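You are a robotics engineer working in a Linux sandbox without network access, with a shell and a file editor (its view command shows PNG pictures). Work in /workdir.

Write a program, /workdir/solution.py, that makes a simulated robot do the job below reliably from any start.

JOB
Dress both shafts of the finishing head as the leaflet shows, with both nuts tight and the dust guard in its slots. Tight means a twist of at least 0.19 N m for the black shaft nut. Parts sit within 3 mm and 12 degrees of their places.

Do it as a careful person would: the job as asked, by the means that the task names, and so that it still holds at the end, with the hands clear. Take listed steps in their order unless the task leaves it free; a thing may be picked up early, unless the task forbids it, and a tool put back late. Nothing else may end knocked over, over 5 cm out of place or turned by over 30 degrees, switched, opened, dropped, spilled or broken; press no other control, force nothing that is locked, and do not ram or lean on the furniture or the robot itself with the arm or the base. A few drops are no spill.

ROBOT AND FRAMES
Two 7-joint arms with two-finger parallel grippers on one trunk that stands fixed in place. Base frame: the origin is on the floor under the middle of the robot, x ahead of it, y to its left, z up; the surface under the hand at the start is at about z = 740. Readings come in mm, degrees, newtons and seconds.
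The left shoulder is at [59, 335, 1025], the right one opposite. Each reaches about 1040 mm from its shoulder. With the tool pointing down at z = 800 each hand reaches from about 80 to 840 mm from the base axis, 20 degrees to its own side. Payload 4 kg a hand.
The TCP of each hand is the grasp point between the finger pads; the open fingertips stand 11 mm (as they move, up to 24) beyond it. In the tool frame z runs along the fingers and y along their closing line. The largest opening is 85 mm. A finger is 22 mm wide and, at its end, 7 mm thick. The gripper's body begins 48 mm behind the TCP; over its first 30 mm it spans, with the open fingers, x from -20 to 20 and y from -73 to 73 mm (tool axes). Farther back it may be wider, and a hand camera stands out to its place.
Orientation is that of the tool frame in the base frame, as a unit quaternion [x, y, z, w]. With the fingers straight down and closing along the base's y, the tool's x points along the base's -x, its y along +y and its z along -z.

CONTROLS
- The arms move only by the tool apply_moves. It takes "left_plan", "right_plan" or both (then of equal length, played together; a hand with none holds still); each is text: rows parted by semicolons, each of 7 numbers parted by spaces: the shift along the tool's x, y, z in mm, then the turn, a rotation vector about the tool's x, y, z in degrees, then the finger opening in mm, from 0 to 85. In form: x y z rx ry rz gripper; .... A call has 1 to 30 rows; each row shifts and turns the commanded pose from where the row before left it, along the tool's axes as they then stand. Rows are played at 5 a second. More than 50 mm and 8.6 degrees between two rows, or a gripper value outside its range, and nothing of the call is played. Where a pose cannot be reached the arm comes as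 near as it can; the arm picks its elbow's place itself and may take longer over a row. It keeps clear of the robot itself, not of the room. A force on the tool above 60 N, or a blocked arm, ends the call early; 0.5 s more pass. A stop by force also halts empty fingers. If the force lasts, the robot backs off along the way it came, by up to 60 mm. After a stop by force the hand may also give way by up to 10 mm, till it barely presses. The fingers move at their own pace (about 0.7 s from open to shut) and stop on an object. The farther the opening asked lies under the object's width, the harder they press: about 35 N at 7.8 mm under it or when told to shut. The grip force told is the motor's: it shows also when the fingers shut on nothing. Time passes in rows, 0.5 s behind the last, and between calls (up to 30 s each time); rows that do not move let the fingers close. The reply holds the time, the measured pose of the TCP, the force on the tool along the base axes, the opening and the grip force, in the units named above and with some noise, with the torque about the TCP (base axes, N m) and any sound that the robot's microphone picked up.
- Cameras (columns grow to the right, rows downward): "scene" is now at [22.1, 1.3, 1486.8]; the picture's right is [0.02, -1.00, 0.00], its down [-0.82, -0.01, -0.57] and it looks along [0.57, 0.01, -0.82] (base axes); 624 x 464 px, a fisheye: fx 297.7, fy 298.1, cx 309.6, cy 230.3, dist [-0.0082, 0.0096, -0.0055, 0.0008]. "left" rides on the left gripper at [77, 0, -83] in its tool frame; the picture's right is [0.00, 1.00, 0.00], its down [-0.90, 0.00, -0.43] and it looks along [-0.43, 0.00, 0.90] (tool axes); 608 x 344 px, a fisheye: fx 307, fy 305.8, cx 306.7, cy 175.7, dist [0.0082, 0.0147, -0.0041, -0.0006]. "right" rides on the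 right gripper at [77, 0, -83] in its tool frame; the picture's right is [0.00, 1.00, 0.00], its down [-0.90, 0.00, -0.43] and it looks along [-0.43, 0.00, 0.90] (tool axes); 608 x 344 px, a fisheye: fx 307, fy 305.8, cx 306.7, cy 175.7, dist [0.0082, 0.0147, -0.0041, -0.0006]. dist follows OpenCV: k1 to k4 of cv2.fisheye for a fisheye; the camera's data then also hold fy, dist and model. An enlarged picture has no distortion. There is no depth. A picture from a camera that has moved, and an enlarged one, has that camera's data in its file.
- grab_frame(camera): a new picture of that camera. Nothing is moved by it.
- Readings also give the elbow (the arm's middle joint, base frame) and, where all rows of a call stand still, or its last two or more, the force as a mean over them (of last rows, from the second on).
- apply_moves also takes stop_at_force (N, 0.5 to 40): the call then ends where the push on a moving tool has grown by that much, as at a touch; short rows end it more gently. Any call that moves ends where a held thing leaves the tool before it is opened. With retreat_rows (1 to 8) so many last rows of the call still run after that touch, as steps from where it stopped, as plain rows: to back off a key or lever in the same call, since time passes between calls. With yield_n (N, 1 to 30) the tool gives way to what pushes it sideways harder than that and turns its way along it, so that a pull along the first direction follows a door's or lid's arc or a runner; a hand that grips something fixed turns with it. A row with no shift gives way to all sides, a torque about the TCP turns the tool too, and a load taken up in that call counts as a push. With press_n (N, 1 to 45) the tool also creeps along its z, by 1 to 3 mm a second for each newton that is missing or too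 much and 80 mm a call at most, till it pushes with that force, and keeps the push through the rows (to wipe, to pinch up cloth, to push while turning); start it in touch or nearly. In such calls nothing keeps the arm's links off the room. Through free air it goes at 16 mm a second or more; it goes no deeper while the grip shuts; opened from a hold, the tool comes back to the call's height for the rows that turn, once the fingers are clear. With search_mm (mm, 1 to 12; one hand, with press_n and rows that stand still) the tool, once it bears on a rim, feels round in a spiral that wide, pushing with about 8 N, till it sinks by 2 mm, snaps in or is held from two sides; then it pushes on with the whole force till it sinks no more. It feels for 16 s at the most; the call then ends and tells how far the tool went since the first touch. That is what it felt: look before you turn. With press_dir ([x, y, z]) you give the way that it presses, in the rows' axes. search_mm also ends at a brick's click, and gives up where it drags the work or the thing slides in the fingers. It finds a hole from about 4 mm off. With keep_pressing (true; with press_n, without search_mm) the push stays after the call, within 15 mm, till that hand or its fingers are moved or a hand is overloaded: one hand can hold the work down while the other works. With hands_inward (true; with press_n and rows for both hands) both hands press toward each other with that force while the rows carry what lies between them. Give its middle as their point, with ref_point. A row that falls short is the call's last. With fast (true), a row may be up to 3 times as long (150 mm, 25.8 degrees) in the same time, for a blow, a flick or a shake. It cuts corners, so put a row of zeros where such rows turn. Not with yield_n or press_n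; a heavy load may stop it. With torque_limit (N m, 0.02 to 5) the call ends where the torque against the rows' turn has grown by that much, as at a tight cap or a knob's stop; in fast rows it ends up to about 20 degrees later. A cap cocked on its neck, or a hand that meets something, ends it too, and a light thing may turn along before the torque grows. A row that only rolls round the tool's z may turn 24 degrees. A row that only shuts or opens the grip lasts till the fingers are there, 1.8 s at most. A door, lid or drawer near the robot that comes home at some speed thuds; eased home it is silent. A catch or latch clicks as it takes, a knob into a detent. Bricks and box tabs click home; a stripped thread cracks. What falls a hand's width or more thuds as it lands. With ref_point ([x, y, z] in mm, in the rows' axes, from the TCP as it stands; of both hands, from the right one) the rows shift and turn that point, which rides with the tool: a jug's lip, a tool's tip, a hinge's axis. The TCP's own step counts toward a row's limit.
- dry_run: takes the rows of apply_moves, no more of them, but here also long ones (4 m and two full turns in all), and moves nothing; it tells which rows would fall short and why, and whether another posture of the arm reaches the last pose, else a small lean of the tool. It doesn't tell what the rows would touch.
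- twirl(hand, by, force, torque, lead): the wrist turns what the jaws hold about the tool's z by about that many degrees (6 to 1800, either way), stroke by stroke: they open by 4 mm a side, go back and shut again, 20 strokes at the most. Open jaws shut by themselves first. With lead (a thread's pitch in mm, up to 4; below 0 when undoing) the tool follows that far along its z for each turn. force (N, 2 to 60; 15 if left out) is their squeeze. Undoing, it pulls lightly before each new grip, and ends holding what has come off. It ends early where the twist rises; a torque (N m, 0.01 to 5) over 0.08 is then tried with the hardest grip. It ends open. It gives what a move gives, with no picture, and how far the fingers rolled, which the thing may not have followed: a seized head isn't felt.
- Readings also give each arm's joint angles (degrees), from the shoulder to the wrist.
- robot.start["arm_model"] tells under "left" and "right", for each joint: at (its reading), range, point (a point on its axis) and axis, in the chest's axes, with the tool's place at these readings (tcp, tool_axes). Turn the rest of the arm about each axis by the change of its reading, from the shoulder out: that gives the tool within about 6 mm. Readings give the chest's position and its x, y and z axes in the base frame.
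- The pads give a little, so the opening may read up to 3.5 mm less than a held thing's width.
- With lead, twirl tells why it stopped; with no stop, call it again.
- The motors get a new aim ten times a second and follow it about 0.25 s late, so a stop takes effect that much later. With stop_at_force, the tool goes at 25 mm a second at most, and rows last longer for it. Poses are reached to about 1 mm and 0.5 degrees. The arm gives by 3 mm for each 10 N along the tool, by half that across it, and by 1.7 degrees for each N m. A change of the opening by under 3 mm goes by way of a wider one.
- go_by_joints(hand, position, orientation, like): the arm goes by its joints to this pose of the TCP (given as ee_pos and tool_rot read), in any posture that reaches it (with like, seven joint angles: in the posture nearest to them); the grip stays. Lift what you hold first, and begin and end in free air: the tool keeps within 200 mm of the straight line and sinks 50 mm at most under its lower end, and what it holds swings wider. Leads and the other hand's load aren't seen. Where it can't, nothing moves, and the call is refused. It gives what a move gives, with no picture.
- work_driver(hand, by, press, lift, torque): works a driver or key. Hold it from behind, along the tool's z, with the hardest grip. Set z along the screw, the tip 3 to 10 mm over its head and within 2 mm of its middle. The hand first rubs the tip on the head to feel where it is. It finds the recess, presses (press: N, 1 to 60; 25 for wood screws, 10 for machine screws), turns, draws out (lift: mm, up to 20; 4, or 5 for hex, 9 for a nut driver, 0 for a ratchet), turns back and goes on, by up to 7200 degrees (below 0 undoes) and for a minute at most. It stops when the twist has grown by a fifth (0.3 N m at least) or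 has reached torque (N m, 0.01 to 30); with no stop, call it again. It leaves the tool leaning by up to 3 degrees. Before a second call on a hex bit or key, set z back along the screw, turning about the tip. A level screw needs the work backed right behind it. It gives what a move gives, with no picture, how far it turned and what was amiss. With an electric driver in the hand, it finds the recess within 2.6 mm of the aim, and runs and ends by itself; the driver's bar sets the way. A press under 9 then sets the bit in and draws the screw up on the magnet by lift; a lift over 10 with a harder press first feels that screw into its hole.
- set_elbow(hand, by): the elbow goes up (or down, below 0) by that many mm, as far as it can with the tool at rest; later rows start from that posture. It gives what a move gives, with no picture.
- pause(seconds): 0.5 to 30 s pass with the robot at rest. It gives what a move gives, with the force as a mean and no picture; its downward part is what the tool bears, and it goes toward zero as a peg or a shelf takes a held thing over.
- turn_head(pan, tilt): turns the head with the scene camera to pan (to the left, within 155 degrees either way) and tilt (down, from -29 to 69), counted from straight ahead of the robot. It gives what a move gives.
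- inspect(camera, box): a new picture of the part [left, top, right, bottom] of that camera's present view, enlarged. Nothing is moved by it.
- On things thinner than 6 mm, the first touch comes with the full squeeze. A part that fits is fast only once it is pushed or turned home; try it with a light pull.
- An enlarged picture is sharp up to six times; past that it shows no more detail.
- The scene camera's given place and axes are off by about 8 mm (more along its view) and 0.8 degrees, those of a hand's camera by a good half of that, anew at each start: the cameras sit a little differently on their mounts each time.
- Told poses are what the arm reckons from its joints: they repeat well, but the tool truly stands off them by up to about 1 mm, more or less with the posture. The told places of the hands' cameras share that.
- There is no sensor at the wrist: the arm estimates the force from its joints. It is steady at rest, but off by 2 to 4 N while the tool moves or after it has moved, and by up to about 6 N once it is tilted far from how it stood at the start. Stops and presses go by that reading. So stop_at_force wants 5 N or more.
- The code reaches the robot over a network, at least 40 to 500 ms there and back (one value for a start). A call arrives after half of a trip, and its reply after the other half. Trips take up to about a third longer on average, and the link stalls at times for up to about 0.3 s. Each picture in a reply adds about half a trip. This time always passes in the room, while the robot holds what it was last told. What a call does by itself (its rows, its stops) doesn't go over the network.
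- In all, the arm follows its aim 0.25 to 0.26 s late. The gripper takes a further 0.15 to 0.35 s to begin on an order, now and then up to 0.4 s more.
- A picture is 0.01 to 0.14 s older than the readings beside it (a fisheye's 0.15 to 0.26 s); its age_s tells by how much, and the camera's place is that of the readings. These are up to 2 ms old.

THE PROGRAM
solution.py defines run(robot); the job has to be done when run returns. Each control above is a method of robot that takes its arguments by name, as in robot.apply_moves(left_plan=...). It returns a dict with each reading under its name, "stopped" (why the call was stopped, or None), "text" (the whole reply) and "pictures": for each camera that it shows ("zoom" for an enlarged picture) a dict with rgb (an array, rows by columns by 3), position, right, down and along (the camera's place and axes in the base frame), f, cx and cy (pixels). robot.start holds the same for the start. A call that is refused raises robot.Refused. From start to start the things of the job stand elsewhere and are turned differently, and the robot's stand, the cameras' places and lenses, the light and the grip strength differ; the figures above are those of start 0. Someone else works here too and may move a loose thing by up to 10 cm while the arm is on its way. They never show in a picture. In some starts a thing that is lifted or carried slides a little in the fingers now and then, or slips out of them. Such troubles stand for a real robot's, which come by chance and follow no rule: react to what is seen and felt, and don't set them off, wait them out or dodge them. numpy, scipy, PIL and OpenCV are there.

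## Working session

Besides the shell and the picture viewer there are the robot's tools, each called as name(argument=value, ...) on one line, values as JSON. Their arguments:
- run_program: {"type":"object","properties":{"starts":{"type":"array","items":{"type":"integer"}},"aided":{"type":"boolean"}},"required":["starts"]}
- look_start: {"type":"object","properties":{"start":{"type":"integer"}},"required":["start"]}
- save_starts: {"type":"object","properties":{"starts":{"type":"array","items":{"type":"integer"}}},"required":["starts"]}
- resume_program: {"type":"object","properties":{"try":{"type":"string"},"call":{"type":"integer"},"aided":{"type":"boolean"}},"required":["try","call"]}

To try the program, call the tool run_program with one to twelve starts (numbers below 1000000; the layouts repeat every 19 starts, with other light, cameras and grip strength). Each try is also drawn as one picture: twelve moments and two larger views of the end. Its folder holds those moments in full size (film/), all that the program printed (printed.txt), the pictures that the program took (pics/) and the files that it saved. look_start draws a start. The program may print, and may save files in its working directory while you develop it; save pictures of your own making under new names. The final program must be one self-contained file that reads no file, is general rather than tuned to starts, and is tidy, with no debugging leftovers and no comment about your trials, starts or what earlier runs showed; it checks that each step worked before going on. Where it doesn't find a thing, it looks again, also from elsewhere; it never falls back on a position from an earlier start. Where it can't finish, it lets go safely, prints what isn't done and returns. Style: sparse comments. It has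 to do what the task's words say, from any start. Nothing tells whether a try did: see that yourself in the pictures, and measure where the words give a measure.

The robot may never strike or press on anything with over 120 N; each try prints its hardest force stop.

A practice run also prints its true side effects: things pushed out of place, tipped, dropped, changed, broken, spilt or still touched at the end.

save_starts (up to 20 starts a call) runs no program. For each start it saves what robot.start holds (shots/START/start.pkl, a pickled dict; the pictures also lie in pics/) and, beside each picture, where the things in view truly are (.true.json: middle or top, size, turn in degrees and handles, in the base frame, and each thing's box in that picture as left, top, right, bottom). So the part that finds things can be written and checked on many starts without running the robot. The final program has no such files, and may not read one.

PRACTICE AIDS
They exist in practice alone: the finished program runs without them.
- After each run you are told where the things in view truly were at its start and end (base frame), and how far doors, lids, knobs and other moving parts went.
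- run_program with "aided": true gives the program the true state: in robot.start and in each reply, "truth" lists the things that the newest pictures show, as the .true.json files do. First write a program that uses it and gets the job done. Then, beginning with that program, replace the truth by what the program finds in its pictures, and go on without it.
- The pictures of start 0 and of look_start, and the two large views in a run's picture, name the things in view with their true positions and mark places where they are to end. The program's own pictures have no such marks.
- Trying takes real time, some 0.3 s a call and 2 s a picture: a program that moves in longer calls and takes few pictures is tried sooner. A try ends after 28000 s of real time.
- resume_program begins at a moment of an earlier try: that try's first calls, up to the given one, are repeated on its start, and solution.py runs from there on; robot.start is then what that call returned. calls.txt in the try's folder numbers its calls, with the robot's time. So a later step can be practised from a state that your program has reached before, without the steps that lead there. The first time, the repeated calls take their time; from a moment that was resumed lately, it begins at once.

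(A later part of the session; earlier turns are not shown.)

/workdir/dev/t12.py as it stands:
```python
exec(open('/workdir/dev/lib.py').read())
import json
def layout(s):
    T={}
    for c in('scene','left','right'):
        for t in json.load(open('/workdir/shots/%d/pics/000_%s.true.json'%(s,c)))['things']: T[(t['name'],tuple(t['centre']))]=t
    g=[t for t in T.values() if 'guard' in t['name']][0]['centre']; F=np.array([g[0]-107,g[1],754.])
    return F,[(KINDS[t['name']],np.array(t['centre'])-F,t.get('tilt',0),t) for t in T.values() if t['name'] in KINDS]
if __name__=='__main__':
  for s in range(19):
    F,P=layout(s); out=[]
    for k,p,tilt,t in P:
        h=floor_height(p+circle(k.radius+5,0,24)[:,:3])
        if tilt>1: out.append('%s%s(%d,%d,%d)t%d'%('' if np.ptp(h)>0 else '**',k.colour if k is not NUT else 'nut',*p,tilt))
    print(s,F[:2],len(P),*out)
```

```bash
cd /workdir; cat src/g_job.py src/h_job.py
```

```text
# ---------------------------------------------------------------- moving and looking

# Views of the head for calibrating a hand camera: turn toward the arm's side, lean, place of the camera.
HEAD_VIEWS = [(25, 40, (-20, 30, 330)), (0, 20, (-90, 70, 350)), (-40, 40, (0, 0, 330)), (-75, 30, (-30, 40, 340)),
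              (0, 55, (-70, 0, 330)), (50, 30, (0, -20, 340)), (-20, 45, (-40, 50, 340)), (-55, 20, (20, 0, 360)),
              (10, 10, (-40, 30, 370))]
SWEEP = [(170, -110), (170, 110), (110, -290), (110, 290), (-100, -290), (-100, 290), (-130, -100), (-130, 100),
         (0, -190), (0, 190), (260, -250), (0, -420)]


class Worker:
    """Both arms and the head, and what they know of the bench."""

    def __init__(self, robot):
        self.link = Link(robot)
        self.scene = Eye(self.link, 'scene')
        self.arms = [Arm(self.link, side) for side in SIDES]
        self.bench = Bench()
        self.planner = Planner(self.bench)

    def travel(self, arm, ways, skip=None):
        """Bring the hand to the start of one of these ways, in a posture that serves for the rest of it."""
        for other in self.arms:
            if other is not arm:
                self.park(other)
        ways, shape = list(islice(ways, 10)), arm.shape()
        for way in ways[:3]:
            legs = self.planner.route(arm, way, shape, skip)
            if legs and arm.reaches(legs + way[1:]):
                return self.arrive(arm, legs)
        for way in ways:
            if descent := self.planner.descent(arm, way, shape, skip):
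                posture, legs = descent
                self.rise(arm)
                arm.hop(legs[0], posture)
                return self.arrive(arm, legs[1:])
        raise Trouble(f'the {arm.name} arm finds no clear way')

    @staticmethod
    def arrive(arm, legs):
        reply = arm.glide(*legs, speed=0.7 if arm.load else 1)
        arm.rest()
        if reply['stopped'] or arm.pose.gap(legs[-1])[0] > 8:
            raise Trouble(f'the {arm.name} arm did not arrive: {reply["stopped"]}')

    def rise(self, arm):
        if arm.aim.p[2] < HOP_Z - 5:
            ways = filter(arm.reaches, self.planner.exits(arm, arm.aim, HOP_Z, arm.shape(), None))
            arm.glide(*next(ways, [lifted(arm.aim, HOP_Z)]), speed=0.7 if arm.load else 1)

    def park(self, arm):
        if not arm.parked:
            self.rise(arm)
            pose = Pose([430, arm.sign * 720, BENCH_Z + HOP_Z + 10], attitude(arm.sign * 45, 25))
            arm.hop(arm.frame.inv() @ pose, arm.chain.postures(pose)[0])
            arm.parked = True

    def prepare(self):
        """Clear the view, find the head, the leaflet, the guard and the parts, and calibrate the hand cameras."""
        for arm in self.arms:
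            arm.glide(lifted(arm.aim, BENCH_Z + HOP_Z + 10))
            self.park(arm)
        self.find_station()
        for arm in self.arms:
            arm.frame = self.scene.frame
        for arm in self.arms:
            self.calibrate(arm)
        self.survey()

    def scene_views(self):
        return [self.scene.look(grid([-220, 230], [y - 190, y + 190], [TABLE_Z])) for y in (230, 0, -230)]

    def find_station(self):
        for pan, tilt in ((0, 55), (0, 48), (-15, 52), (15, 52), (0, 62)):
            self.link('turn_head', pan=pan, tilt=tilt)
            self.scene.frame = Pose()
            head = find_head(self.scene.glance())
            if head is None:
                continue
            self.link('turn_head', pan=bearing(head), tilt=bearing([np.hypot(*head[:2]) - 20, 733]))
            self.scene.frame = Pose(head)
            self.scene.glance()
            views = self.scene_views()
            found = match(views[1], station_outline, [spin(turn) for turn in (-3, 0, 3)], 60, 0.5)[0]
            found = refine(views, station_outline, found, converge(6, 0.4, 14), (30, 30, 20, 2, 2, 5))
            if np.mean([support(view, station_outline, found) for view in views]) < 0.5:
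                continue
            self.scene.frame = self.scene.frame @ found
            guard = find_guard(self.scene.look(CLIPS.out(1.5 * GUARD.hull)), CLIPS, (1, 10, 0.5, 0.5, 5, 1))
            self.bench.guard = Part(GUARD, guard)
            self.bench.leaflet = find_leaflet(self.scene.look(grid([170, 330], [-150, 400], [TABLE_Z, 300])))
            if guard and self.bench.leaflet:
                return
        raise Trouble('the finishing head, its guard or its leaflet is not to be seen')

    def calibrate(self, arm):
        """Fit the head's place and the camera's mount together to views from several sides."""
        views, out = [], bearing(-arm.shoulder)
        arm.frame = Pose(arm.frame.p, rot([0, 0, bearing(arm.frame.axes[:, 0])]))
        for turn, lean, place in HEAD_VIEWS:
            axes = attitude(out + arm.sign * turn, lean)
            try:
                self.travel(arm, [[Pose(np.multiply(place, [1, arm.sign, 1]) - axes @ arm.lens.p, axes)]])
            except Trouble:
                continue
            views.append(arm.look(np.vstack([grid([-25, 70], [-95, 95], [30]), grid([-12, 12], [-80, 80], [190])])))
            for seed in views if len(views) >= 5 else []:
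                head, good = fit_head(views, seed)
                if good >= 5 or good == 4 and len(views) > 6:
                    arm.frame, arm.mount = arm.frame @ head, seed.mount
                    return
        raise Trouble(f'the {arm.name} hand camera does not make out the finishing head')

    def survey(self):
        for arm in self.arms:
            self.park(arm)
        self.scene.glance()
        for view in self.scene_views():
            self.bench.survey(view)

    def vantage(self, arm, target, radius, distance, slants, taken=(), skip=None):
        """Bring the hand's camera to where it sees target."""
        self.travel(arm, ([pose] for pose in self.planner.sights(arm, target, radius, distance, slants, taken, skip)))

    def nearest_arm(self, point):
        """The arm that reaches a point with the least strain."""
        def strain(arm):
            out = bearing(point - arm.shoulder)
            return min(arm.strain(Pose(point + 80 * UP, attitude(out + turn, 35))) for turn in range(-90, 91, 30))
        return min(self.arms, key=lambda arm: strain(arm) + 0.3 * arm.parked)

    def search(self, kind):
        """Look from the head, then with the hands from place to place, till a part of this kind is found."""
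        def found():
            return any(part.credit > 0.4 for part in self.bench.loose(kind))

        self.survey()
        for x, y in SWEEP:
            if found():
                return
            spot = np.array([x, y, 0.0])
            arm = self.nearest_arm(spot)
            try:
                self.vantage(arm, spot, 50, 250, (0, 20))
            except Trouble:
                continue
            self.bench.survey(arm.look_at(spot, 150))
        if not found():
            raise Trouble(f'no {kind.name} is to be found')

    def examine(self, arm, part):
        """Look at a part and its neighbours, then at the part from a second side; the part as it now lies."""
        kind, arm.opening = part.kind, 85
        self.vantage(arm, part.middle, kind.radius, 230, (20, 35), skip=part)
        views = [arm.look_at(part.middle, 120)]
        seen = [other for other in self.bench.survey(views[0]) if other.kind is kind]
        if seen and part not in seen:
            part = min(seen, key=lambda other: np.linalg.norm(other.middle - part.middle))
        self.vantage(arm, part.middle, kind.radius, 150 + kind.radius, (0, 25), views, part)
        views.append(arm.look_at(part.middle, kind.radius + 35))
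        credit, pose = identify(views, colour_mask(views[1], kind), kind, part.middle, 22, 0.6)
        if credit < 0.4:
            if part in self.bench.parts:
                self.bench.parts.remove(part)
            raise Trouble(f'the {kind.name} is not where it was')
        flat = angle_between(pose.z, UP) < 1
        part.credit, pose = settle(views, kind, pose, FLAT_SLACK if flat else (4, 4, 4, 20, 20, 20))
        part.pose = grounded(kind, pose)
        if part not in self.bench.parts:
            self.bench.parts.append(part)
        return part


# ---------------------------------------------------------------- the job

TIGHT = 0.32                        # N m
GUARD_OPENING = 28
SQUEEZE = 10                        # how far under a part's width the fingers are told to close


class Job(Worker):
    def __init__(self, robot):
        super().__init__(robot)
        self.left = [f'the {kind.name} on the {side} shaft' for step in STEPS for side, kind in zip(SIDES, step)]
        self.left.append('the dust guard in its slots')
        self.offered = False        # whether the part in turn may be on its shaft

    def work(self):
        self.prepare()
        for step in STEPS:
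            for side, kind in zip(SIDES, step):
                self.persist(self.fit, kind, side)
        self.persist(self.fit_guard)

    def persist(self, task, *arguments):
        """Try a task till it reports that it is done."""
        trouble = Trouble('it took too many attempts')
        for _ in range(16):
            try:
                if task(*arguments):
                    self.left.pop(0)
                    return
            except Trouble as error:
                trouble = error
                self.free_hands()
        raise trouble

    def fit(self, kind, side):
        """Make one move toward getting a part onto a shaft; whether it is now in its place."""
        seat = shaft(side, self.bench.seat(side))
        pose = self.inspect_shaft(kind, side) if self.offered else None
        if pose and kind is NUT:
            self.tighten(side, pose.p[2])
        elif pose is None or pose.p[2] > seat.p[2] + 3:
            self.offered = pose is not None
            self.bring(self.bench.note(kind, pose, 1) if pose else self.choose(kind, side), side)
            return False
        self.bench.stacks[side].append(Part(kind, seat))
        self.offered = False
        return True

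    def bring(self, part, side):
        plan = self.planner.plan(self.arms, [part], side)
        if plan is None:
            return self.drag(part, side)
        self.pick(plan)
        if plan.relay:
            self.set_down(plan.arm, side)
        else:
            self.offered = True
            self.thread(plan.arm, side)

    def choose(self, kind, side):
        """Find the handiest part of this kind and look at it closely."""
        if not self.bench.loose(kind):
            self.search(kind)
        parts = self.bench.loose(kind)
        plan = self.planner.plan(self.arms, parts, side)
        part = plan.part if plan else parts[0]
        return self.examine(plan.arm if plan else self.nearest_arm(part.middle), part)

    def drag(self, part, side):
        way = self.planner.drag(self.arms, part, side)
        if way is None:
            raise Trouble(f'the {part.kind.name} cannot be gripped where it lies')
        arm, pose, pull = way
        arm.grip(0)
        self.travel(arm, [[pose.shifted(60 * UP), pose, pose.shifted(pull)]])
        arm.glide(pose.shifted(12 * UP), speed=0.6)
        arm.feel(pose.shifted(-3 * UP), 5)
        arm.glide(arm.aim.shifted(1.5 * UP))
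        arm.feel(arm.aim.shifted(pull), 12)
        arm.glide(arm.aim.shifted(60 * UP), speed=0.6)
        part.pose = part.pose.shifted(pull)

    def pick(self, plan):
        arm, part, (above, near, grip) = plan.arm, plan.part, plan.approach
        width = 2 * part.kind.grip_radius
        arm.opening = min(85, width + SPARE)
        part.failed.append(grip)
        self.travel(arm, [plan.approach])
        arm.glide(near)
        if arm.feel(grip, 9) and arm.pose.gap(grip)[0] > 2.5:
            arm.glide(near, above)
            raise Trouble(f'the fingers met something on the way to the {part.kind.name}')
        arm.grip(width - SQUEEZE)
        if not arm.holds(width):
            arm.grip(width + SPARE)
            arm.glide(near, above)
            raise Trouble(f'the fingers missed the {part.kind.name}')
        self.bench.parts.remove(part)
        arm.load = plan.load
        arm.glide(near, speed=0.3)
        arm.glide(above, speed=0.5)
        self.check_hold(arm, part.middle)

    def check_hold(self, arm, below=None):
        """Raise if the load has gone; it is then expected on the bench below."""
        kind = arm.load.kind
        if not arm.holds(2 * kind.grip_radius):
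            below = arm.pose.p * [1, 1, 0] if below is None else below
            arm.load = None
            self.bench.note(kind, Pose([*below[:2], 0]), 0.2)
            raise Trouble(f'the {kind.name} slipped out of the fingers')

    def carry(self, arm, goals, height):
        """Bring the load to this height over one of goals, so that the hand can follow it down."""
        grip = arm.load.held.inv()
        try:
            self.travel(arm, ([lifted(goal, height) @ grip, goal @ grip] for goal in goals))
        finally:
            self.check_hold(arm)

    def regard_load(self, arm):
        """See how the load sits in the fingers."""
        kind, expected = arm.load.kind, arm.pose @ arm.load.held
        view = arm.look_at(expected.out(kind.middle), kind.radius + 14)
        fit, pose = find_held(view, kind, expected)
        self.check_hold(arm)
        if fit < 0.4:
            raise Trouble(f'the {kind.name} sits askew in the fingers')
        arm.load = Load(kind, arm.pose.inv() @ pose)

    def hover(self, arm, side):
        turns = range(0, 360, 10 if arm.load.kind.bore else 90)
        self.carry(arm, (goal for _, goal in self.planner.on_shaft(arm, arm.load, side, turns)), tip(side) + HOVER)

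    def align(self, arm, side):
        """Set the load true to the shaft, just over its tip; returns the load's pose there."""
        self.regard_load(arm)
        kind, seen = arm.load.kind, arm.pose @ arm.load.held
        turn = bearing(seen.axes[:, 0] - np.cross(UP, seen.axes[:, 1]))
        start = shaft(side, tip(side) + 8) @ spin(turn if kind.bore else 90 * round(turn / 90))
        poses = [pose @ arm.load.held.inv() for pose in (lifted(start, tip(side) + HOVER), start)]
        if arm.follow(arm.joints, arm.aim, poses) is None:
            raise Trouble(f'the {kind.name} has turned too far in the fingers')
        arm.glide(*poses, speed=0.5)
        return start

    def thread(self, arm, side):
        """Slide the load down a shaft, a nut to the start of its thread, and let it go."""
        kind = arm.load.kind
        self.hover(arm, side)
        for _ in range(4):
            low = self.planner.depth(arm.load, side, bearing(self.align(arm, side).axes[:, 0]))
            enough = low + 3.5 if kind is NUT else max(low + 1, min(low + 8, SQUARE_TOP[side] - 1.5))
            for force in (8, 12):
                if arm.level > low + 1.5 and arm.feel(arm.aim.shifted((low - arm.level) * UP), force):
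                    if force < 12 and arm.level > enough:
                        arm.wiggle(7, 2.5)
            self.check_hold(arm)
            up = arm.aim.shifted((tip(side) + HOVER - arm.level) * UP)
            if arm.level < enough:
                arm.grip(2 * kind.grip_radius + SPARE)
                arm.load = None
                arm.glide(up, speed=0.7)
                return
            arm.glide(up, speed=0.4)
            arm.rest()
        raise Trouble(f'the {kind.name} does not go down the {side} shaft')

    def inspect_shaft(self, kind, side):
        """The pose of a part of this kind above a shaft's stack, or None."""
        seat, views = shaft(side, self.bench.seat(side)), []
        arm = self.nearest_arm(seat.p)
        arm.opening = 85
        for _ in range(3):
            distance = max(190, tip(side) - seat.p[2] + 130)
            self.vantage(arm, seat.out(kind.middle), kind.radius / 2, distance, (28, 45), views)
            span = np.array([-1, 1]) * max(kind.radius, 40)
            views.append(arm.look(seat.out(grid(span, span, [0, 50 if not views else tip(side) - seat.p[2] + 40]))))
            fit, pose = find_on_shaft(views[-1], kind, seat, tip(side))
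            if fit > 0.5:
                return pose
        return None

    def tighten(self, side, level):
        """Twirl the nut at this level down its stud till it is tight."""
        grip, seat = grip_pose(NUT, 0), shaft(side, self.bench.seat(side))
        ways = [[shaft(side, z) @ spin(turn) @ grip for z in (tip(side) + HOVER, level)] for turn in HEADINGS]
        arm = min(self.arms, key=lambda arm: min(arm.strain(way[0]) for way in ways) + 0.5 * arm.parked)
        arm.opening = 2 * NUT.radius + 18
        self.travel(arm, sorted(ways, key=lambda way: arm.strain(way[0])))
        try:
            for _ in range(8):
                arm.glide(shaft(side, level) @ spin(bearing(arm.aim.axes[:, 0])) @ grip, speed=0.4)
                tight = 'torque asked for' in arm.twirl(720, TIGHT)
                arm.grip(arm.opening)
                fit, pose = find_on_shaft(arm.look_at(seat.p + 14 * UP, 40), NUT, seat, tip(side))
                if fit < 0.45:
                    break
                level = pose.p[2]
                if tight and level < seat.p[2] + 3.5:
                    return
                if tight:
                    arm.twirl(-180, 2 * TIGHT)
                    arm.grip(arm.opening)
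        finally:
            arm.glide(lifted(arm.aim, tip(side) + HOVER + grip.p[2]))
        raise Trouble(f'the nut does not come tight on the {side} shaft')

    def set_down(self, arm, side):
        """Put the load on a free patch of the board."""
        kind = arm.load.kind
        self.carry(arm, (goal for _, goal in self.planner.on_board(arm, arm.load, side)), 50)
        arm.glide(arm.aim.shifted(-35 * UP), speed=0.6)
        arm.feel(arm.aim.shifted(-16 * UP), 7)
        self.bench.note(kind, arm.pose @ arm.load.held, 0.5)
        arm.grip(2 * kind.grip_radius + SPARE)
        arm.load = None
        arm.glide(arm.aim.shifted(60 * UP))

    def free_hands(self):
        """Put down what a hand still holds."""
        for arm in self.arms:
            if arm.load and arm.load.kind is GUARD:
                self.stand_guard(arm, CLIPS)
            elif arm.load:
                self.set_down(arm, 'left' if arm.pose.p[1] > 0 else 'right')

    def finish(self):
        self.free_hands()
        for arm in self.arms:
            self.park(arm)

    def see_guard(self, guess, slack, arm=None):
        """Find the guard in the scene camera, past the shafts and the hand that holds it."""
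        view = self.scene.look(guess.out(GUARD.middle + 1.3 * (GUARD.hull - GUARD.middle)))
        for hull in self.bench.shaft_hulls() + [corners(HOUSING)]:
            view.paint(view.open, hull)
        for *point, radius in hand_points(arm.opening) if arm else []:
            view.paint(view.open, arm.pose.out(point) + (radius + 5) * circle(1, 0, 8)[:, :3] @ view.camera.axes.T)
        return find_guard(view, guess, slack)

    def fit_guard(self):
        """Move the guard from where it stands to its slots; whether it was found there."""
        for arm in self.arms:
            self.park(arm)
        guard = self.bench.guard
        for guess in (guard.pose, SLOTS, CLIPS):
            if pose := self.see_guard(guess, (0.5, 10, 10, 3, 3, 0.5)):
                guard.pose = pose
                break
        else:
            raise Trouble('the dust guard is not to be seen')
        if np.linalg.norm(guard.pose.out(GUARD.hull) - SLOTS.out(GUARD.hull), axis=1)[:4].max() < 3:
            return True
        self.stand_guard(self.take_guard(), SLOTS)
        return False

    def take_guard(self):
        hand = hand_points(GUARD_OPENING)
        for _, (arm, load, way) in islice(self.planner.guard_plans(self.arms), 25):
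            if self.planner.descent(arm, way, hand):
                break
        else:
            raise Trouble('the dust guard is out of reach')
        arm.opening = GUARD_OPENING
        self.travel(arm, [way])
        if arm.feel(way[1], 7) and arm.pose.gap(way[1])[0] > 3:
            arm.glide(way[0])
            raise Trouble('the fingers met something on the way to the dust guard')
        arm.grip(0)
        if arm.reading('width') < 1:
            arm.grip(GUARD_OPENING)
            arm.glide(way[0])
            raise Trouble('the fingers missed the dust guard')
        arm.load = load
        arm.glide(way[2], speed=0.2)
        return arm

    def stand_guard(self, arm, place):
        """Lower the held guard with its tabs into the slots or the clips, and let go."""
        for _ in range(4):
            arm.glide(lifted(place, SLOT_Z + 10) @ arm.load.held.inv(), speed=0.3)
            arm.rest()
            if seen := self.see_guard(arm.pose @ arm.load.held, (0.3, 10, 5, 3, 0.2, 0.2), arm):
                arm.load = Load(GUARD, arm.pose.inv() @ seen)
            arm.glide(lifted(place, SLOT_Z + 6) @ arm.load.held.inv(), speed=0.3)
            if arm.feel(place.shifted(-UP) @ arm.load.held.inv(), 6) and arm.level > place.p[2] + 3:
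                arm.wiggle(8, 3)
            if arm.level < place.p[2] + 3:
                break
        else:
            raise Trouble('the dust guard does not go into its slots')
        arm.grip(2 * GUARD.grip_radius + SPARE)
        arm.load, self.bench.guard.pose = None, place
        arm.glide(arm.aim.shifted(40 * UP), speed=0.5)


def run(robot):
    job = Job(robot)
    for stage in (job.work, job.finish):
        try:
            stage()
        except Trouble as trouble:
            print(f'Stopped because {trouble}.')
    print('Not done: ' + '; '.join(job.left) + '.' if job.left else 'The finishing head is dressed.')
```

```bash
cd /workdir; cat dev/mock.py dev/xd.py dev/mockall.sh dev/build.sh dev/t16.py; cat /tmp/o1 /tmp/o2
```

```text
import sys; argv=sys.argv; sys.argv=argv[:1]
exec(open('/workdir/dev/t16.py').read())
class Mock:
    class Refused(Exception): pass
    def __init__(s,n):
        s.start=pickle.load(open('/workdir/shots/%d/start.pkl'%n,'rb')); s.r=dict(s.start); s.t=0; s.short=s.hops=0
        s.ch={h:Chain(s.start,h) for h in SIDES}; s.j={h:np.array(s.start[h+'_joint angles']) for h in SIDES}
        s.c={h:s.ch[h].forward(s.j[h])[0] for h in SIDES}; s.reply()
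    def reply(s):
        for h in SIDES:
            s.r[h+'_ee_pos']=s.c[h].p; s.r[h+'_tool_rot']=Rotation.from_matrix(s.c[h].axes).as_quat(); s.r[h+'_joint angles']=s.j[h]
        s.r.update(stopped=None,text='',time_s=s.t); return dict(s.r)
    def apply_moves(s,left_plan=None,right_plan=None,**k):
        h='left' if left_plan else 'right'
        for row in (left_plan or right_plan).split(';'):
            v=np.array(row.split(),float); assert np.linalg.norm(v[:3])<=50 and np.linalg.norm(v[3:6])<=8.6 or np.linalg.norm(v[:5])<3 and abs(v[5])<=24,v
            s.c[h]=s.c[h]@Pose(v[:3],rot(v[3:6])); j=s.ch[h].step(s.j[h],s.c[h]); s.t+=.2
            if j is None or (j<s.ch[h].limits[:,0]).any() or (j>s.ch[h].limits[:,1]).any(): s.short+=1
            else: s.j[h]=j
        s.t+=1; return s.reply()
    def pause(s,seconds): s.t+=seconds; return s.reply()
    def dry_run(s,**k): return {'text':'every row is in reach'}
    def twirl(s,**k): return dict(s.reply(),stopped='torque asked for')
    def set_elbow(s,hand,by):
        j=s.j[hand]; z0=s.ch[hand].forward(j)[1][3,2]
        for _ in range(60):
            t,p,a=s.ch[hand].forward(j); J=np.vstack([np.cross(a,t.p-p).T/1000,a.T]); n=np.linalg.svd(J)[2][-1]
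            c=[q for q in (s.ch[hand].step(j+2*n*g,s.c[hand]) for g in(1,-1)) if q is not None]
            b=max(c,key=lambda q:s.ch[hand].forward(q)[1][3,2])
            if s.ch[hand].forward(b)[1][3,2]<=p[3,2] or p[3,2]>z0+by: break
            j=b
        s.j[hand]=j; s.t+=2; return s.reply()
    def go_by_joints(s,hand,position,orientation,like):
        T=Pose(position,Rotation.from_quat(orientation).as_matrix()); j=np.array(like,float); a=s.ch[hand].forward(j)[0]
        for x in np.linspace(.1,1,10): j=s.ch[hand].step(j,a.toward(T,x))
        s.j[hand],s.c[hand]=j,T; s.t+=8; s.hops+=abs(position[1])<715; return s.reply()
def sim(n):
    r=Mock(n); _,b=world(n); F,P=layout(n); out=[]
    free=lambda c:[p for p in c if all(np.linalg.norm(q.middle[:2]-p[:2])>q.kind.radius+30 for q in b.parts)][0]
    while len(b.loose(NUT))<2: b.parts.append(Part(NUT,Pose(free([[-90,-60,0],[-180,-18,-14],[-100,0,0],[20,-200,0],[20,200,0]])) if n!=5 else Pose([165,-163,-14]),1))
    while len(b.loose(SPACER))<4: b.parts.append(Part(SPACER,Pose([159,-81,-14]),1))
    for q in b.parts: q.pose=grounded(q.kind,q.pose)
    def ti(self,*a):
        Exception.__init__(self,*a)
        if 'too many' not in a[0]: out.append('[%s: %s]'%(sys._getframe(1).f_code.co_name+'<'+sys._getframe(2).f_code.co_name+'<'+sys._getframe(3).f_code.co_name,a[0][4:]))
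    Trouble.__init__=ti
    import signal
    def alarm(*a): raise TimeoutError
    signal.signal(signal.SIGALRM,alarm); signal.alarm(120)
    class V:
        def __init__(s,a): s.camera=a.camera()
    class J(Job):
        def find_station(s): s.scene.frame=Pose(F); s.bench.__dict__.update(b.__dict__)
        def survey(s): [s.park(a) for a in s.arms]
        def regard_load(s,a): pass
        def pick(s,plan):
            if plan.relay: out.append('relay-'+plan.part.kind.colour)
            Job.pick(s,plan)
        def stand_guard(s,arm,place): out.append('guard %s lean %.0f y %.0f'%(arm.name,angle_between(arm.load.held.z,-UP),arm.load.held.inv().p[1])); Job.stand_guard(s,arm,place)
        def drag(s,*a): out.append('drag'); Job.drag(s,*a); a[0].pose=Pose([*a[0].middle[:2],floor_height(a[0].middle[None])[0]])
    r.r['left_width']=r.r['right_width']=5
    Arm.holds=lambda s,w:True; Eye.look=lambda s,p:V(s); Eye.glance=lambda s:V(s); Bench.survey=lambda s,v:[]
    G=globals(); G['colour_mask']=lambda *a:None; G['fit_head']=lambda vs,seed:(setattr(seed,'mount',Pose()),(Pose(),5))[1]
    G['identify']=lambda vs,m,k,mid,*a:(1,min(b.loose(k),key=lambda q:np.linalg.norm(q.middle-mid)).pose)
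    G['settle']=lambda vs,k,p,*a,**kw:(1,p); G['find_on_shaft']=lambda v,k,seat,t:(1,seat)
    J.see_guard=lambda s,g,*a:g
    job=J(r); t=time.time()
    try: job.work(); job.finish()
    except (Trouble,TimeoutError) as e: out.append('STOP %s'%job.left[0]+str([(q.kind.colour,q.middle.round().tolist()) for q in b.parts]))
    print(n,'cpu %.0f sim %.0f short %d hops %d'%(time.time()-t,r.t,r.short,r.hops),*[o for k,o in enumerate(out) if o not in out[max(0,k-2):k]],flush=True)
for n in map(int,argv[1:]): sim(n)


# ======== development hooks
import pickle, time, os, functools, traceback
np.set_printoptions(precision=1, suppress=True, linewidth=200)
DEV = {'job': None, 'calls': 0, 'pics': 0}
_log = open('log.txt', 'w')
def log(*a, show=False):
    job = DEV['job']; t = job.link.readings.get('time_s', 0) if job else 0
    line = '[%d %.0fs cpu%.0f p%d] ' % (DEV['calls'], t, time.process_time(), DEV['pics']) + ' '.join(str(x) for x in a)
    _log.write(line + '\n'); _log.flush()
    if show: print(line)
def fmt(p):
    return 'None' if p is None else '%s tilt %.1f yaw %.0f' % (p.p, angle_between(p.z, UP), bearing(p.axes[:, 0]))
_call = Link.__call__
def _logged(self, control, **k):
    DEV['calls'] += 1
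    r = _call(self, control, **k)
    if control in ('inspect', 'grab_frame'): DEV['pics'] += 1
    extra = [l[:200] for l in r['text'].split('\n') if l.strip() and not l.startswith(('stopped', 'left_', 'right_', 'chest', 'head pan', 'time_s', 'left joints', 'right joints'))]
    if control == 'dry_run': log('    dry', r['text'][:300].replace('\n', ' | '))
    elif control not in ('inspect', 'grab_frame', 'pause', 'turn_head'):
        hand = k.get('hand') or ('left' if 'left_plan' in k else 'right'); arm = [a for a in DEV['job'].arms if a.name == hand][0]
        log('   ', control, hand[0], {a: b for a, b in k.items() if 'plan' not in a and a not in ('hand', 'position', 'orientation', 'like')} or '', arm.pose.p, 'F', np.array(arm.reading('ft_force')), 'w', arm.reading('width'), arm.reading('grip_force'), 'j', arm.joints.round().astype(int), (r['stopped'] or '')[:75], *[e for e in extra if not e.startswith('played')])
    return r
Link.__call__ = _logged
_tinit = Trouble.__init__
def _tr(self, *a):
    _tinit(self, *a)
    if 'too many' not in a[0]: log('TROUBLE', a[0], show=True)
Trouble.__init__ = _tr
def spy(owner, name, text):
    f = getattr(owner, name) if owner else globals()[name]
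    def g(*a, **k):
        r = f(*a, **k); text(r, *a, **k); return r
    setattr(owner, name, g) if owner else globals().__setitem__(name, g)
def keepview(v, name, *more):
    pickle.dump(((v.picture, v.told.p, v.told.axes, v.mount.p, v.mount.axes, v.open), [(m.p, m.axes) if isinstance(m, Pose) else m for m in more]), open('v%03d_%s.pkl' % (DEV['pics'], name), 'wb'))
spy(None, 'fit_head', lambda r, vs, seed: log('head', fmt(r[0]), r[1], seed.mount.p, [round(support(v, head_outline, r[0]), 2) for v in vs] if r[0] else ''))
spy(None, 'find_guard', lambda r, v, g, sl: (log('guard', r and r.p, r and rotvec(r.axes), 'guess', g.p, r and round(support(v, GUARD.outline, r), 2)), keepview(v, 'guard', r, g)))
spy(None, 'find_held', lambda r, v, k, e: (log('held', k.name, '%.2f' % r[0], r[1] and (r[1].p - e.p), r[1] and rotvec(r[1].axes @ e.axes.T)), keepview(v, 'held', k.name, r[1], e)))
spy(None, 'find_on_shaft', lambda r, v, k, s, t: (log('seat', k.name, '%.2f' % r[0], r[1] and (r[1].p - s.p), r[1] and angle_between(r[1].z, UP).round(1)), keepview(v, 'seat', k.name, r[1], s)))
spy(Worker, 'examine', lambda r, s, a, p: log('examined', r.kind.name, a.name, fmt(r.pose), '%.2f' % r.credit))
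spy(Worker, 'survey', lambda r, s: log('survey', *['%s%s%.2f' % (p.kind.colour, p.middle.round().astype(int), p.credit) for p in s.bench.parts]))
spy(Planner, 'plan', lambda r, s, a, p, side: log('plan', p[0].kind.name, side, r and (r.arm.name, 'relay' * r.relay, round(r.cost, 1), 'lean %.0f' % angle_between(r.load.held.z, -UP), r.part.middle, r.goal.p)))
_identify = identify
def identify(views, mask, kind, middle, radius, enough):
    r = _identify(views, mask, kind, middle, radius, enough)
    if len(views) > 1: keepview(views[0], 'ex0', kind.name, r[1], Pose(middle)); keepview(views[1], 'ex1', kind.name, r[1], Pose(middle))
    return r
def pk(p): return p and (p.p, p.axes)
def up(p): return p and Pose(*p)
KINDS = {k.name: k for k in KIT}
def save(job):
    b = job.bench; P = lambda q: (q.kind.name, pk(q.pose), q.credit)
    pickle.dump(dict(parts=[P(q) for q in b.parts], stacks={s: [P(q) for q in v] for s, v in b.stacks.items()}, guard=pk(b.guard.pose), leaflet=pk(b.leaflet), left=job.left,
                     scene=(pk(job.scene.frame), job.scene.wide), arms=[(pk(a.frame), pk(a.mount), pk(a.commanded), a.opening, a.parked) for a in job.arms], start=DEV['start'], calls=DEV['calls']), open('ck%04d.pkl' % DEV['calls'], 'wb'))
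def load(job, c):
    b = job.bench; P = lambda q: Part(KINDS[q[0]], up(q[1]), q[2])
    b.parts = [P(q) for q in c['parts']]; b.stacks = {s: [P(q) for q in v] for s, v in c['stacks'].items()}; b.guard = Part(GUARD, up(c['guard'])); b.leaflet = up(c['leaflet']); job.left = c['left']
    job.scene.frame, job.scene.wide = up(c['scene'][0]), c['scene'][1]
    for a, t in zip(job.arms, c['arms']): a.frame, a.mount, a.commanded, a.opening, a.parked = up(t[0]), up(t[1]), up(t[2]), t[3], t[4]
    DEV['calls'] = c['calls']
class Fake:
    def __init__(s, robot, start): s.r = robot; s.start = start
    def __getattr__(s, k): return getattr(s.r, k)
_persist = Job.persist
def persist(self, task, *a):
    save(self); log('=====', self.left[0])
    if DEV.get('stop') is not None and 17 - len(self.left) >= DEV['stop']: raise Trouble('dev stop')
    _persist(self, task, *a)
Job.persist = persist
_jinit = Job.__init__
def jinit(self, robot):
    if robot.start.get('time_s', 0) > 0:
        c = pickle.load(open(DEV['resume'], 'rb')); DEV['start'] = c['start']
        _jinit(self, Fake(robot, c['start'])); load(self, c); self.link.readings = robot.start if 'left_ee_pos' in robot.start else self.link.readings; DEV['job'] = self
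        self.link('pause', seconds=0.5)
        done = 17 - len(self.left)
        def work():
            for side, kind in [(s, k) for step in STEPS for s, k in zip(SIDES, step)][done:]: self.persist(self.fit, kind, side)
            self.persist(self.fit_guard)
        self.work = work
    else:
        DEV['start'] = dict(robot.start); DEV['job'] = self; _jinit(self, robot)
Job.__init__ = jinit
_run = run
def run(robot):
    try: _run(robot)
    except Exception: log(traceback.format_exc()); print('CRASH', *traceback.format_exc().split('\n')[-5:])
    log('end', show=True)
cd /workdir; python3 dev/mock.py 0 2 4 6 8 10 12 14 16 18 > /tmp/o1 2>&1 &  python3 dev/mock.py 1 3 5 7 9 11 13 15 17 > /tmp/o2 2>&1; wait; cat /tmp/o1 /tmp/o2 | cut -c1-${1:-400}
#!/bin/bash
# build.sh [extra dev files]: concatenates the sources into solution.py
cd /workdir; cat src/[a-z]_*.py "$@" > solution.py; python3 -m py_compile solution.py && wc -l solution.py
__name__='x'; exec(open('/workdir/dev/t12.py').read())
class R: pass
def world(s):
    r=R(); r.start=pickle.load(open('/workdir/shots/%d/start.pkl'%s,'rb')); link=Link(r); F,P=layout(s)
    arms=[Arm(link,x) for x in SIDES]; b=Bench(); b.guard=Part(GUARD,Pose([107,0,0])); b.leaflet=Pose(*pickle.load(open('/workdir/dev/leaf.pkl','rb')).get(s,([230,150,-14],rot([0,30.5,0]))))
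    for a in arms:
        a.frame=Pose(F); park=Pose([430,a.sign*720,1000],attitude(a.sign*45,30))
        for hd in(90,-90):
            j=a.chain.follow(a.joints,between(a.measured,[Pose([430,a.sign*450,1060],attitude(hd,0)),park],60,12))
            if j is not None and abs(j[6])<100: break
        else: print('no park')
        link.readings[a.name+'_joint angles']=j; a.commanded=park
    for k,p,tilt,t in P:
        n=np.array([np.sign(p[0])*(abs(p[0]+10)>145),np.sign(p[1])*(abs(p[1])>355),0.]); 
        ax=np.cos(np.radians(tilt))*UP+np.sin(np.radians(tilt))*unit(n) if tilt>1 and n.any() else UP
        pose=Pose(p,tipping(unit(ax))@rot([0,0,t['yaw']]))@Pose(-k.middle)
        pts=pose.out(k.hull); pose=pose.shifted(UP*max(0,-(pts[:,2]-floor_height(pts)).min()))
        b.parts.append(Part(k,pose,1))
    return arms,b
if __name__=='x' and len(sys.argv)>1:
  for s in map(int,sys.argv[1:]):
    arms,b=world(s); pl=Planner(b); out=[]; t0=time.time()
    for step in STEPS:
        for side,k in zip(SIDES,step):
            if not b.loose(k): continue
            p=pl.plan(arms,b.loose(k),side)
            if p is None: out.append('NONE %s %s'%(k.colour,[q.middle.round() for q in b.loose(k)])); q=b.loose(k)[0]
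            else:
                q=p.part; lean=angle_between(p.load.held.z,-np.eye(3)[2])
                out.append('%s%s%s:%d/%.1f/%d'%('RELAY ' if p.relay else '',k.colour[:2],p.arm.name[0].upper(),round(lean),p.cost,p.goal.p[2]-b.seat(side)))
            b.parts.remove(q); q.pose=shaft(side,b.seat(side)); b.stacks[side].append(q)
    print(s,'%.0fs'%(time.time()-t0),*out)
0 cpu 23 sim 861 short 0 hops 6 relay-dark guard right lean 10 y 0
1 cpu 22 sim 903 short 4 hops 9 relay-dark guard left lean 20 y -0
```

```bash
cd /workdir; ls runs/020_start17 | head -30; ls runs/020_start17/pics | wc -l; grep -v "^\[.*\]    " runs/020_start17/log.txt | tail -50 | cut -c1-260
```

```text
calls.txt
ck0071.pkl
ck0099.pkl
ck0131.pkl
ck0162.pkl
ck0193.pkl
ck0224.pkl
ck0255.pkl
ck0286.pkl
ck0320.pkl
ck0351.pkl
film
film.png
log.txt
pics
printed.txt
solution.py
v006_guard.pkl
v024_ex0.pkl
v024_ex1.pkl
v025_held.pkl
v026_seat.pkl
v028_ex0.pkl
v028_ex1.pkl
v029_held.pkl
v030_seat.pkl
v032_ex0.pkl
v032_ex1.pkl
v033_held.pkl
v034_seat.pkl
196
[394 733s cpu143 p71] TROUBLE the orange spacer cannot be gripped where it lies
[394 733s cpu144 p71] plan orange spacer right None
[402 761s cpu145 p73] examined orange spacer right [163.5 -79.1 -14. ] tilt 0.0 yaw -0 0.82
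[402 761s cpu147 p73] plan orange spacer right None
[402 761s cpu159 p73] TROUBLE the orange spacer cannot be gripped where it lies
[402 761s cpu160 p73] plan orange spacer right None
[410 788s cpu161 p75] examined orange spacer right [163.6 -79.4 -14. ] tilt 0.0 yaw 0 0.82
[410 788s cpu163 p75] plan orange spacer right None
[410 788s cpu174 p75] TROUBLE the orange spacer cannot be gripped where it lies
[410 788s cpu176 p75] plan orange spacer right None
[418 815s cpu177 p77] examined orange spacer right [163.5 -79.1 -14. ] tilt 0.0 yaw -0 0.82
[418 815s cpu179 p77] plan orange spacer right None
[418 815s cpu190 p77] TROUBLE the orange spacer cannot be gripped where it lies
[418 815s cpu192 p77] plan orange spacer right None
[426 843s cpu193 p79] examined orange spacer right [163.6 -79.1 -14. ] tilt 0.0 yaw -0 0.81
[426 843s cpu195 p79] plan orange spacer right None
[426 843s cpu206 p79] TROUBLE the orange spacer cannot be gripped where it lies
[426 843s cpu208 p79] plan orange spacer right None
[434 870s cpu209 p81] examined orange spacer right [163.6 -79.3 -14. ] tilt 0.0 yaw 0 0.82
[434 870s cpu211 p81] plan orange spacer right None
[434 870s cpu223 p81] TROUBLE the orange spacer cannot be gripped where it lies
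[434 870s cpu225 p81] plan orange spacer right None
[442 899s cpu226 p83] examined orange spacer right [163.6 -79.2 -14. ] tilt 0.0 yaw -0 0.82
[442 899s cpu228 p83] plan orange spacer right None
[442 899s cpu239 p83] TROUBLE the orange spacer cannot be gripped where it lies
[442 899s cpu241 p83] plan orange spacer right None
[450 926s cpu242 p85] examined orange spacer right [163.6 -79.3 -14. ] tilt 0.0 yaw 0 0.80
[450 926s cpu243 p85] plan orange spacer right None
[450 926s cpu255 p85] TROUBLE the orange spacer cannot be gripped where it lies
[450 926s cpu257 p85] plan orange spacer right None
[458 954s cpu258 p87] examined orange spacer right [163.4 -79.3 -14. ] tilt 0.0 yaw 0 0.81
[458 954s cpu260 p87] plan orange spacer right None
[458 954s cpu272 p87] TROUBLE the orange spacer cannot be gripped where it lies
[458 954s cpu274 p87] plan orange spacer right None
[466 983s cpu275 p89] examined orange spacer right [163.5 -79.2 -14. ] tilt 0.0 yaw -0 0.82
[466 983s cpu277 p89] plan orange spacer right None
[466 983s cpu291 p89] TROUBLE the orange spacer cannot be gripped where it lies
[466 983s cpu294 p89] plan orange spacer right None
[474 1014s cpu296 p91] examined orange spacer right [163.7 -79.3 -14. ] tilt 0.0 yaw -0 0.83
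[474 1014s cpu297 p91] plan orange spacer right None
[474 1014s cpu310 p91] TROUBLE the orange spacer cannot be gripped where it lies
[474 1014s cpu312 p91] plan orange spacer right None
[482 1043s cpu313 p93] examined orange spacer right [163.6 -79.2 -14. ] tilt 0.0 yaw 0 0.82
[482 1043s cpu315 p93] plan orange spacer right None
[482 1043s cpu329 p93] TROUBLE the orange spacer cannot be gripped where it lies
[482 1043s cpu331 p93] plan orange spacer right None
[490 1074s cpu333 p95] examined orange spacer right [163.6 -79.2 -14. ] tilt 0.0 yaw -0 0.82
[490 1074s cpu335 p95] plan orange spacer right None
[490 1074s cpu349 p95] TROUBLE the orange spacer cannot be gripped where it lies
[493 1097s cpu349 p95] end
```

View /workdir/runs/020_start17/film.png

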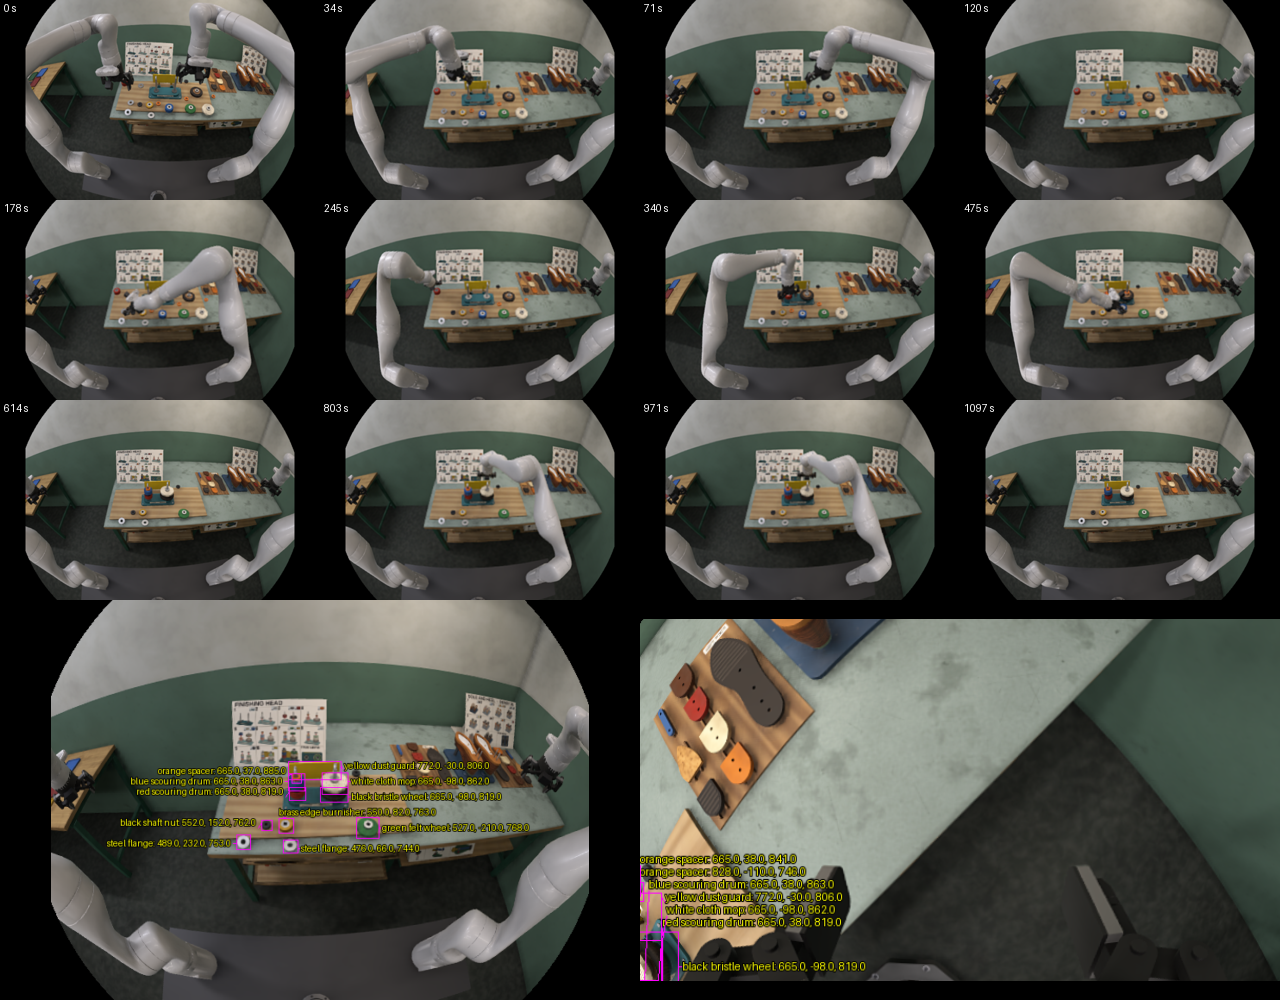

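```bash
cd /workdir; cat dev/sv.py; ls runs/020_start17/*.pkl | tail -8; python3 dev/sv.py 020_start17/v095_ex0 020_start17/v095_ex1; cat /tmp/o1 /tmp/o2; tail -3 runs/020_start17/calls.txt; grep -n "leaflet" -i runs/020_start17/log.txt | head
```

```text
exec(open('/workdir/dev/lib.py').read())
fs=[f for a in sys.argv[1:] for f in sorted(glob.glob('/workdir/runs/'+a+'*.pkl'))]
showviews(fs,min(4,len(fs)),480 if len(fs)>2 else 608)
runs/020_start17/v089_ex0.pkl
runs/020_start17/v089_ex1.pkl
runs/020_start17/v091_ex0.pkl
runs/020_start17/v091_ex1.pkl
runs/020_start17/v093_ex0.pkl
runs/020_start17/v093_ex1.pkl
runs/020_start17/v095_ex0.pkl
runs/020_start17/v095_ex1.pkl
0 cpu 23 sim 861 short 0 hops 6 relay-dark guard right lean 10 y 0
2 cpu 20 sim 833 short 0 hops 5 guard right lean 20 y 17
Traceback (most recent call last):
  File "/workdir/dev/mock.py", line 71, in <module>
    for n in map(int,argv[1:]): sim(n)
                                ~~~^^^
  File "/workdir/dev/mock.py", line 40, in sim
    while len(b.loose(NUT))<2: b.parts.append(Part(NUT,Pose(free([[-90,-60,0],[-180,-18,-14],[-100,0,0],[20,-200,0],[20,200,0]])) if n!=5 else Pose([165,-163,-14]),1))
                                                            ~~~~^^^^^^^^^^^^^^^^^^^^^^^^^^^^^^^^^^^^^^^^^^^^^^^^^^^^^^^^^^^^^^^^
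  File "/workdir/dev/mock.py", line 39, in <lambda>
    free=lambda c:[p for p in c if all(np.linalg.norm(q.middle[:2]-p[:2])>q.kind.radius+30 for q in b.parts)][0]
                  ~~~~~~~~~~~~~~~~~~~~~~~~~~~~~~~~~~~~~~~~~~~~~~~~~~~~~~~~~~~~~~~~~~~~~~~~~~~~~~~~~~~~~~~~~~~^^^
IndexError: list index out of range
1 cpu 22 sim 903 short 4 hops 9 relay-dark guard left lean 20 y -0
3 cpu 24 sim 960 short 5 hops 11 relay-dark guard right lean 0 y 0
491 1090.7 s dry_run
492 1092.9 s apply_moves
493 1096.9 s go_by_joints
```

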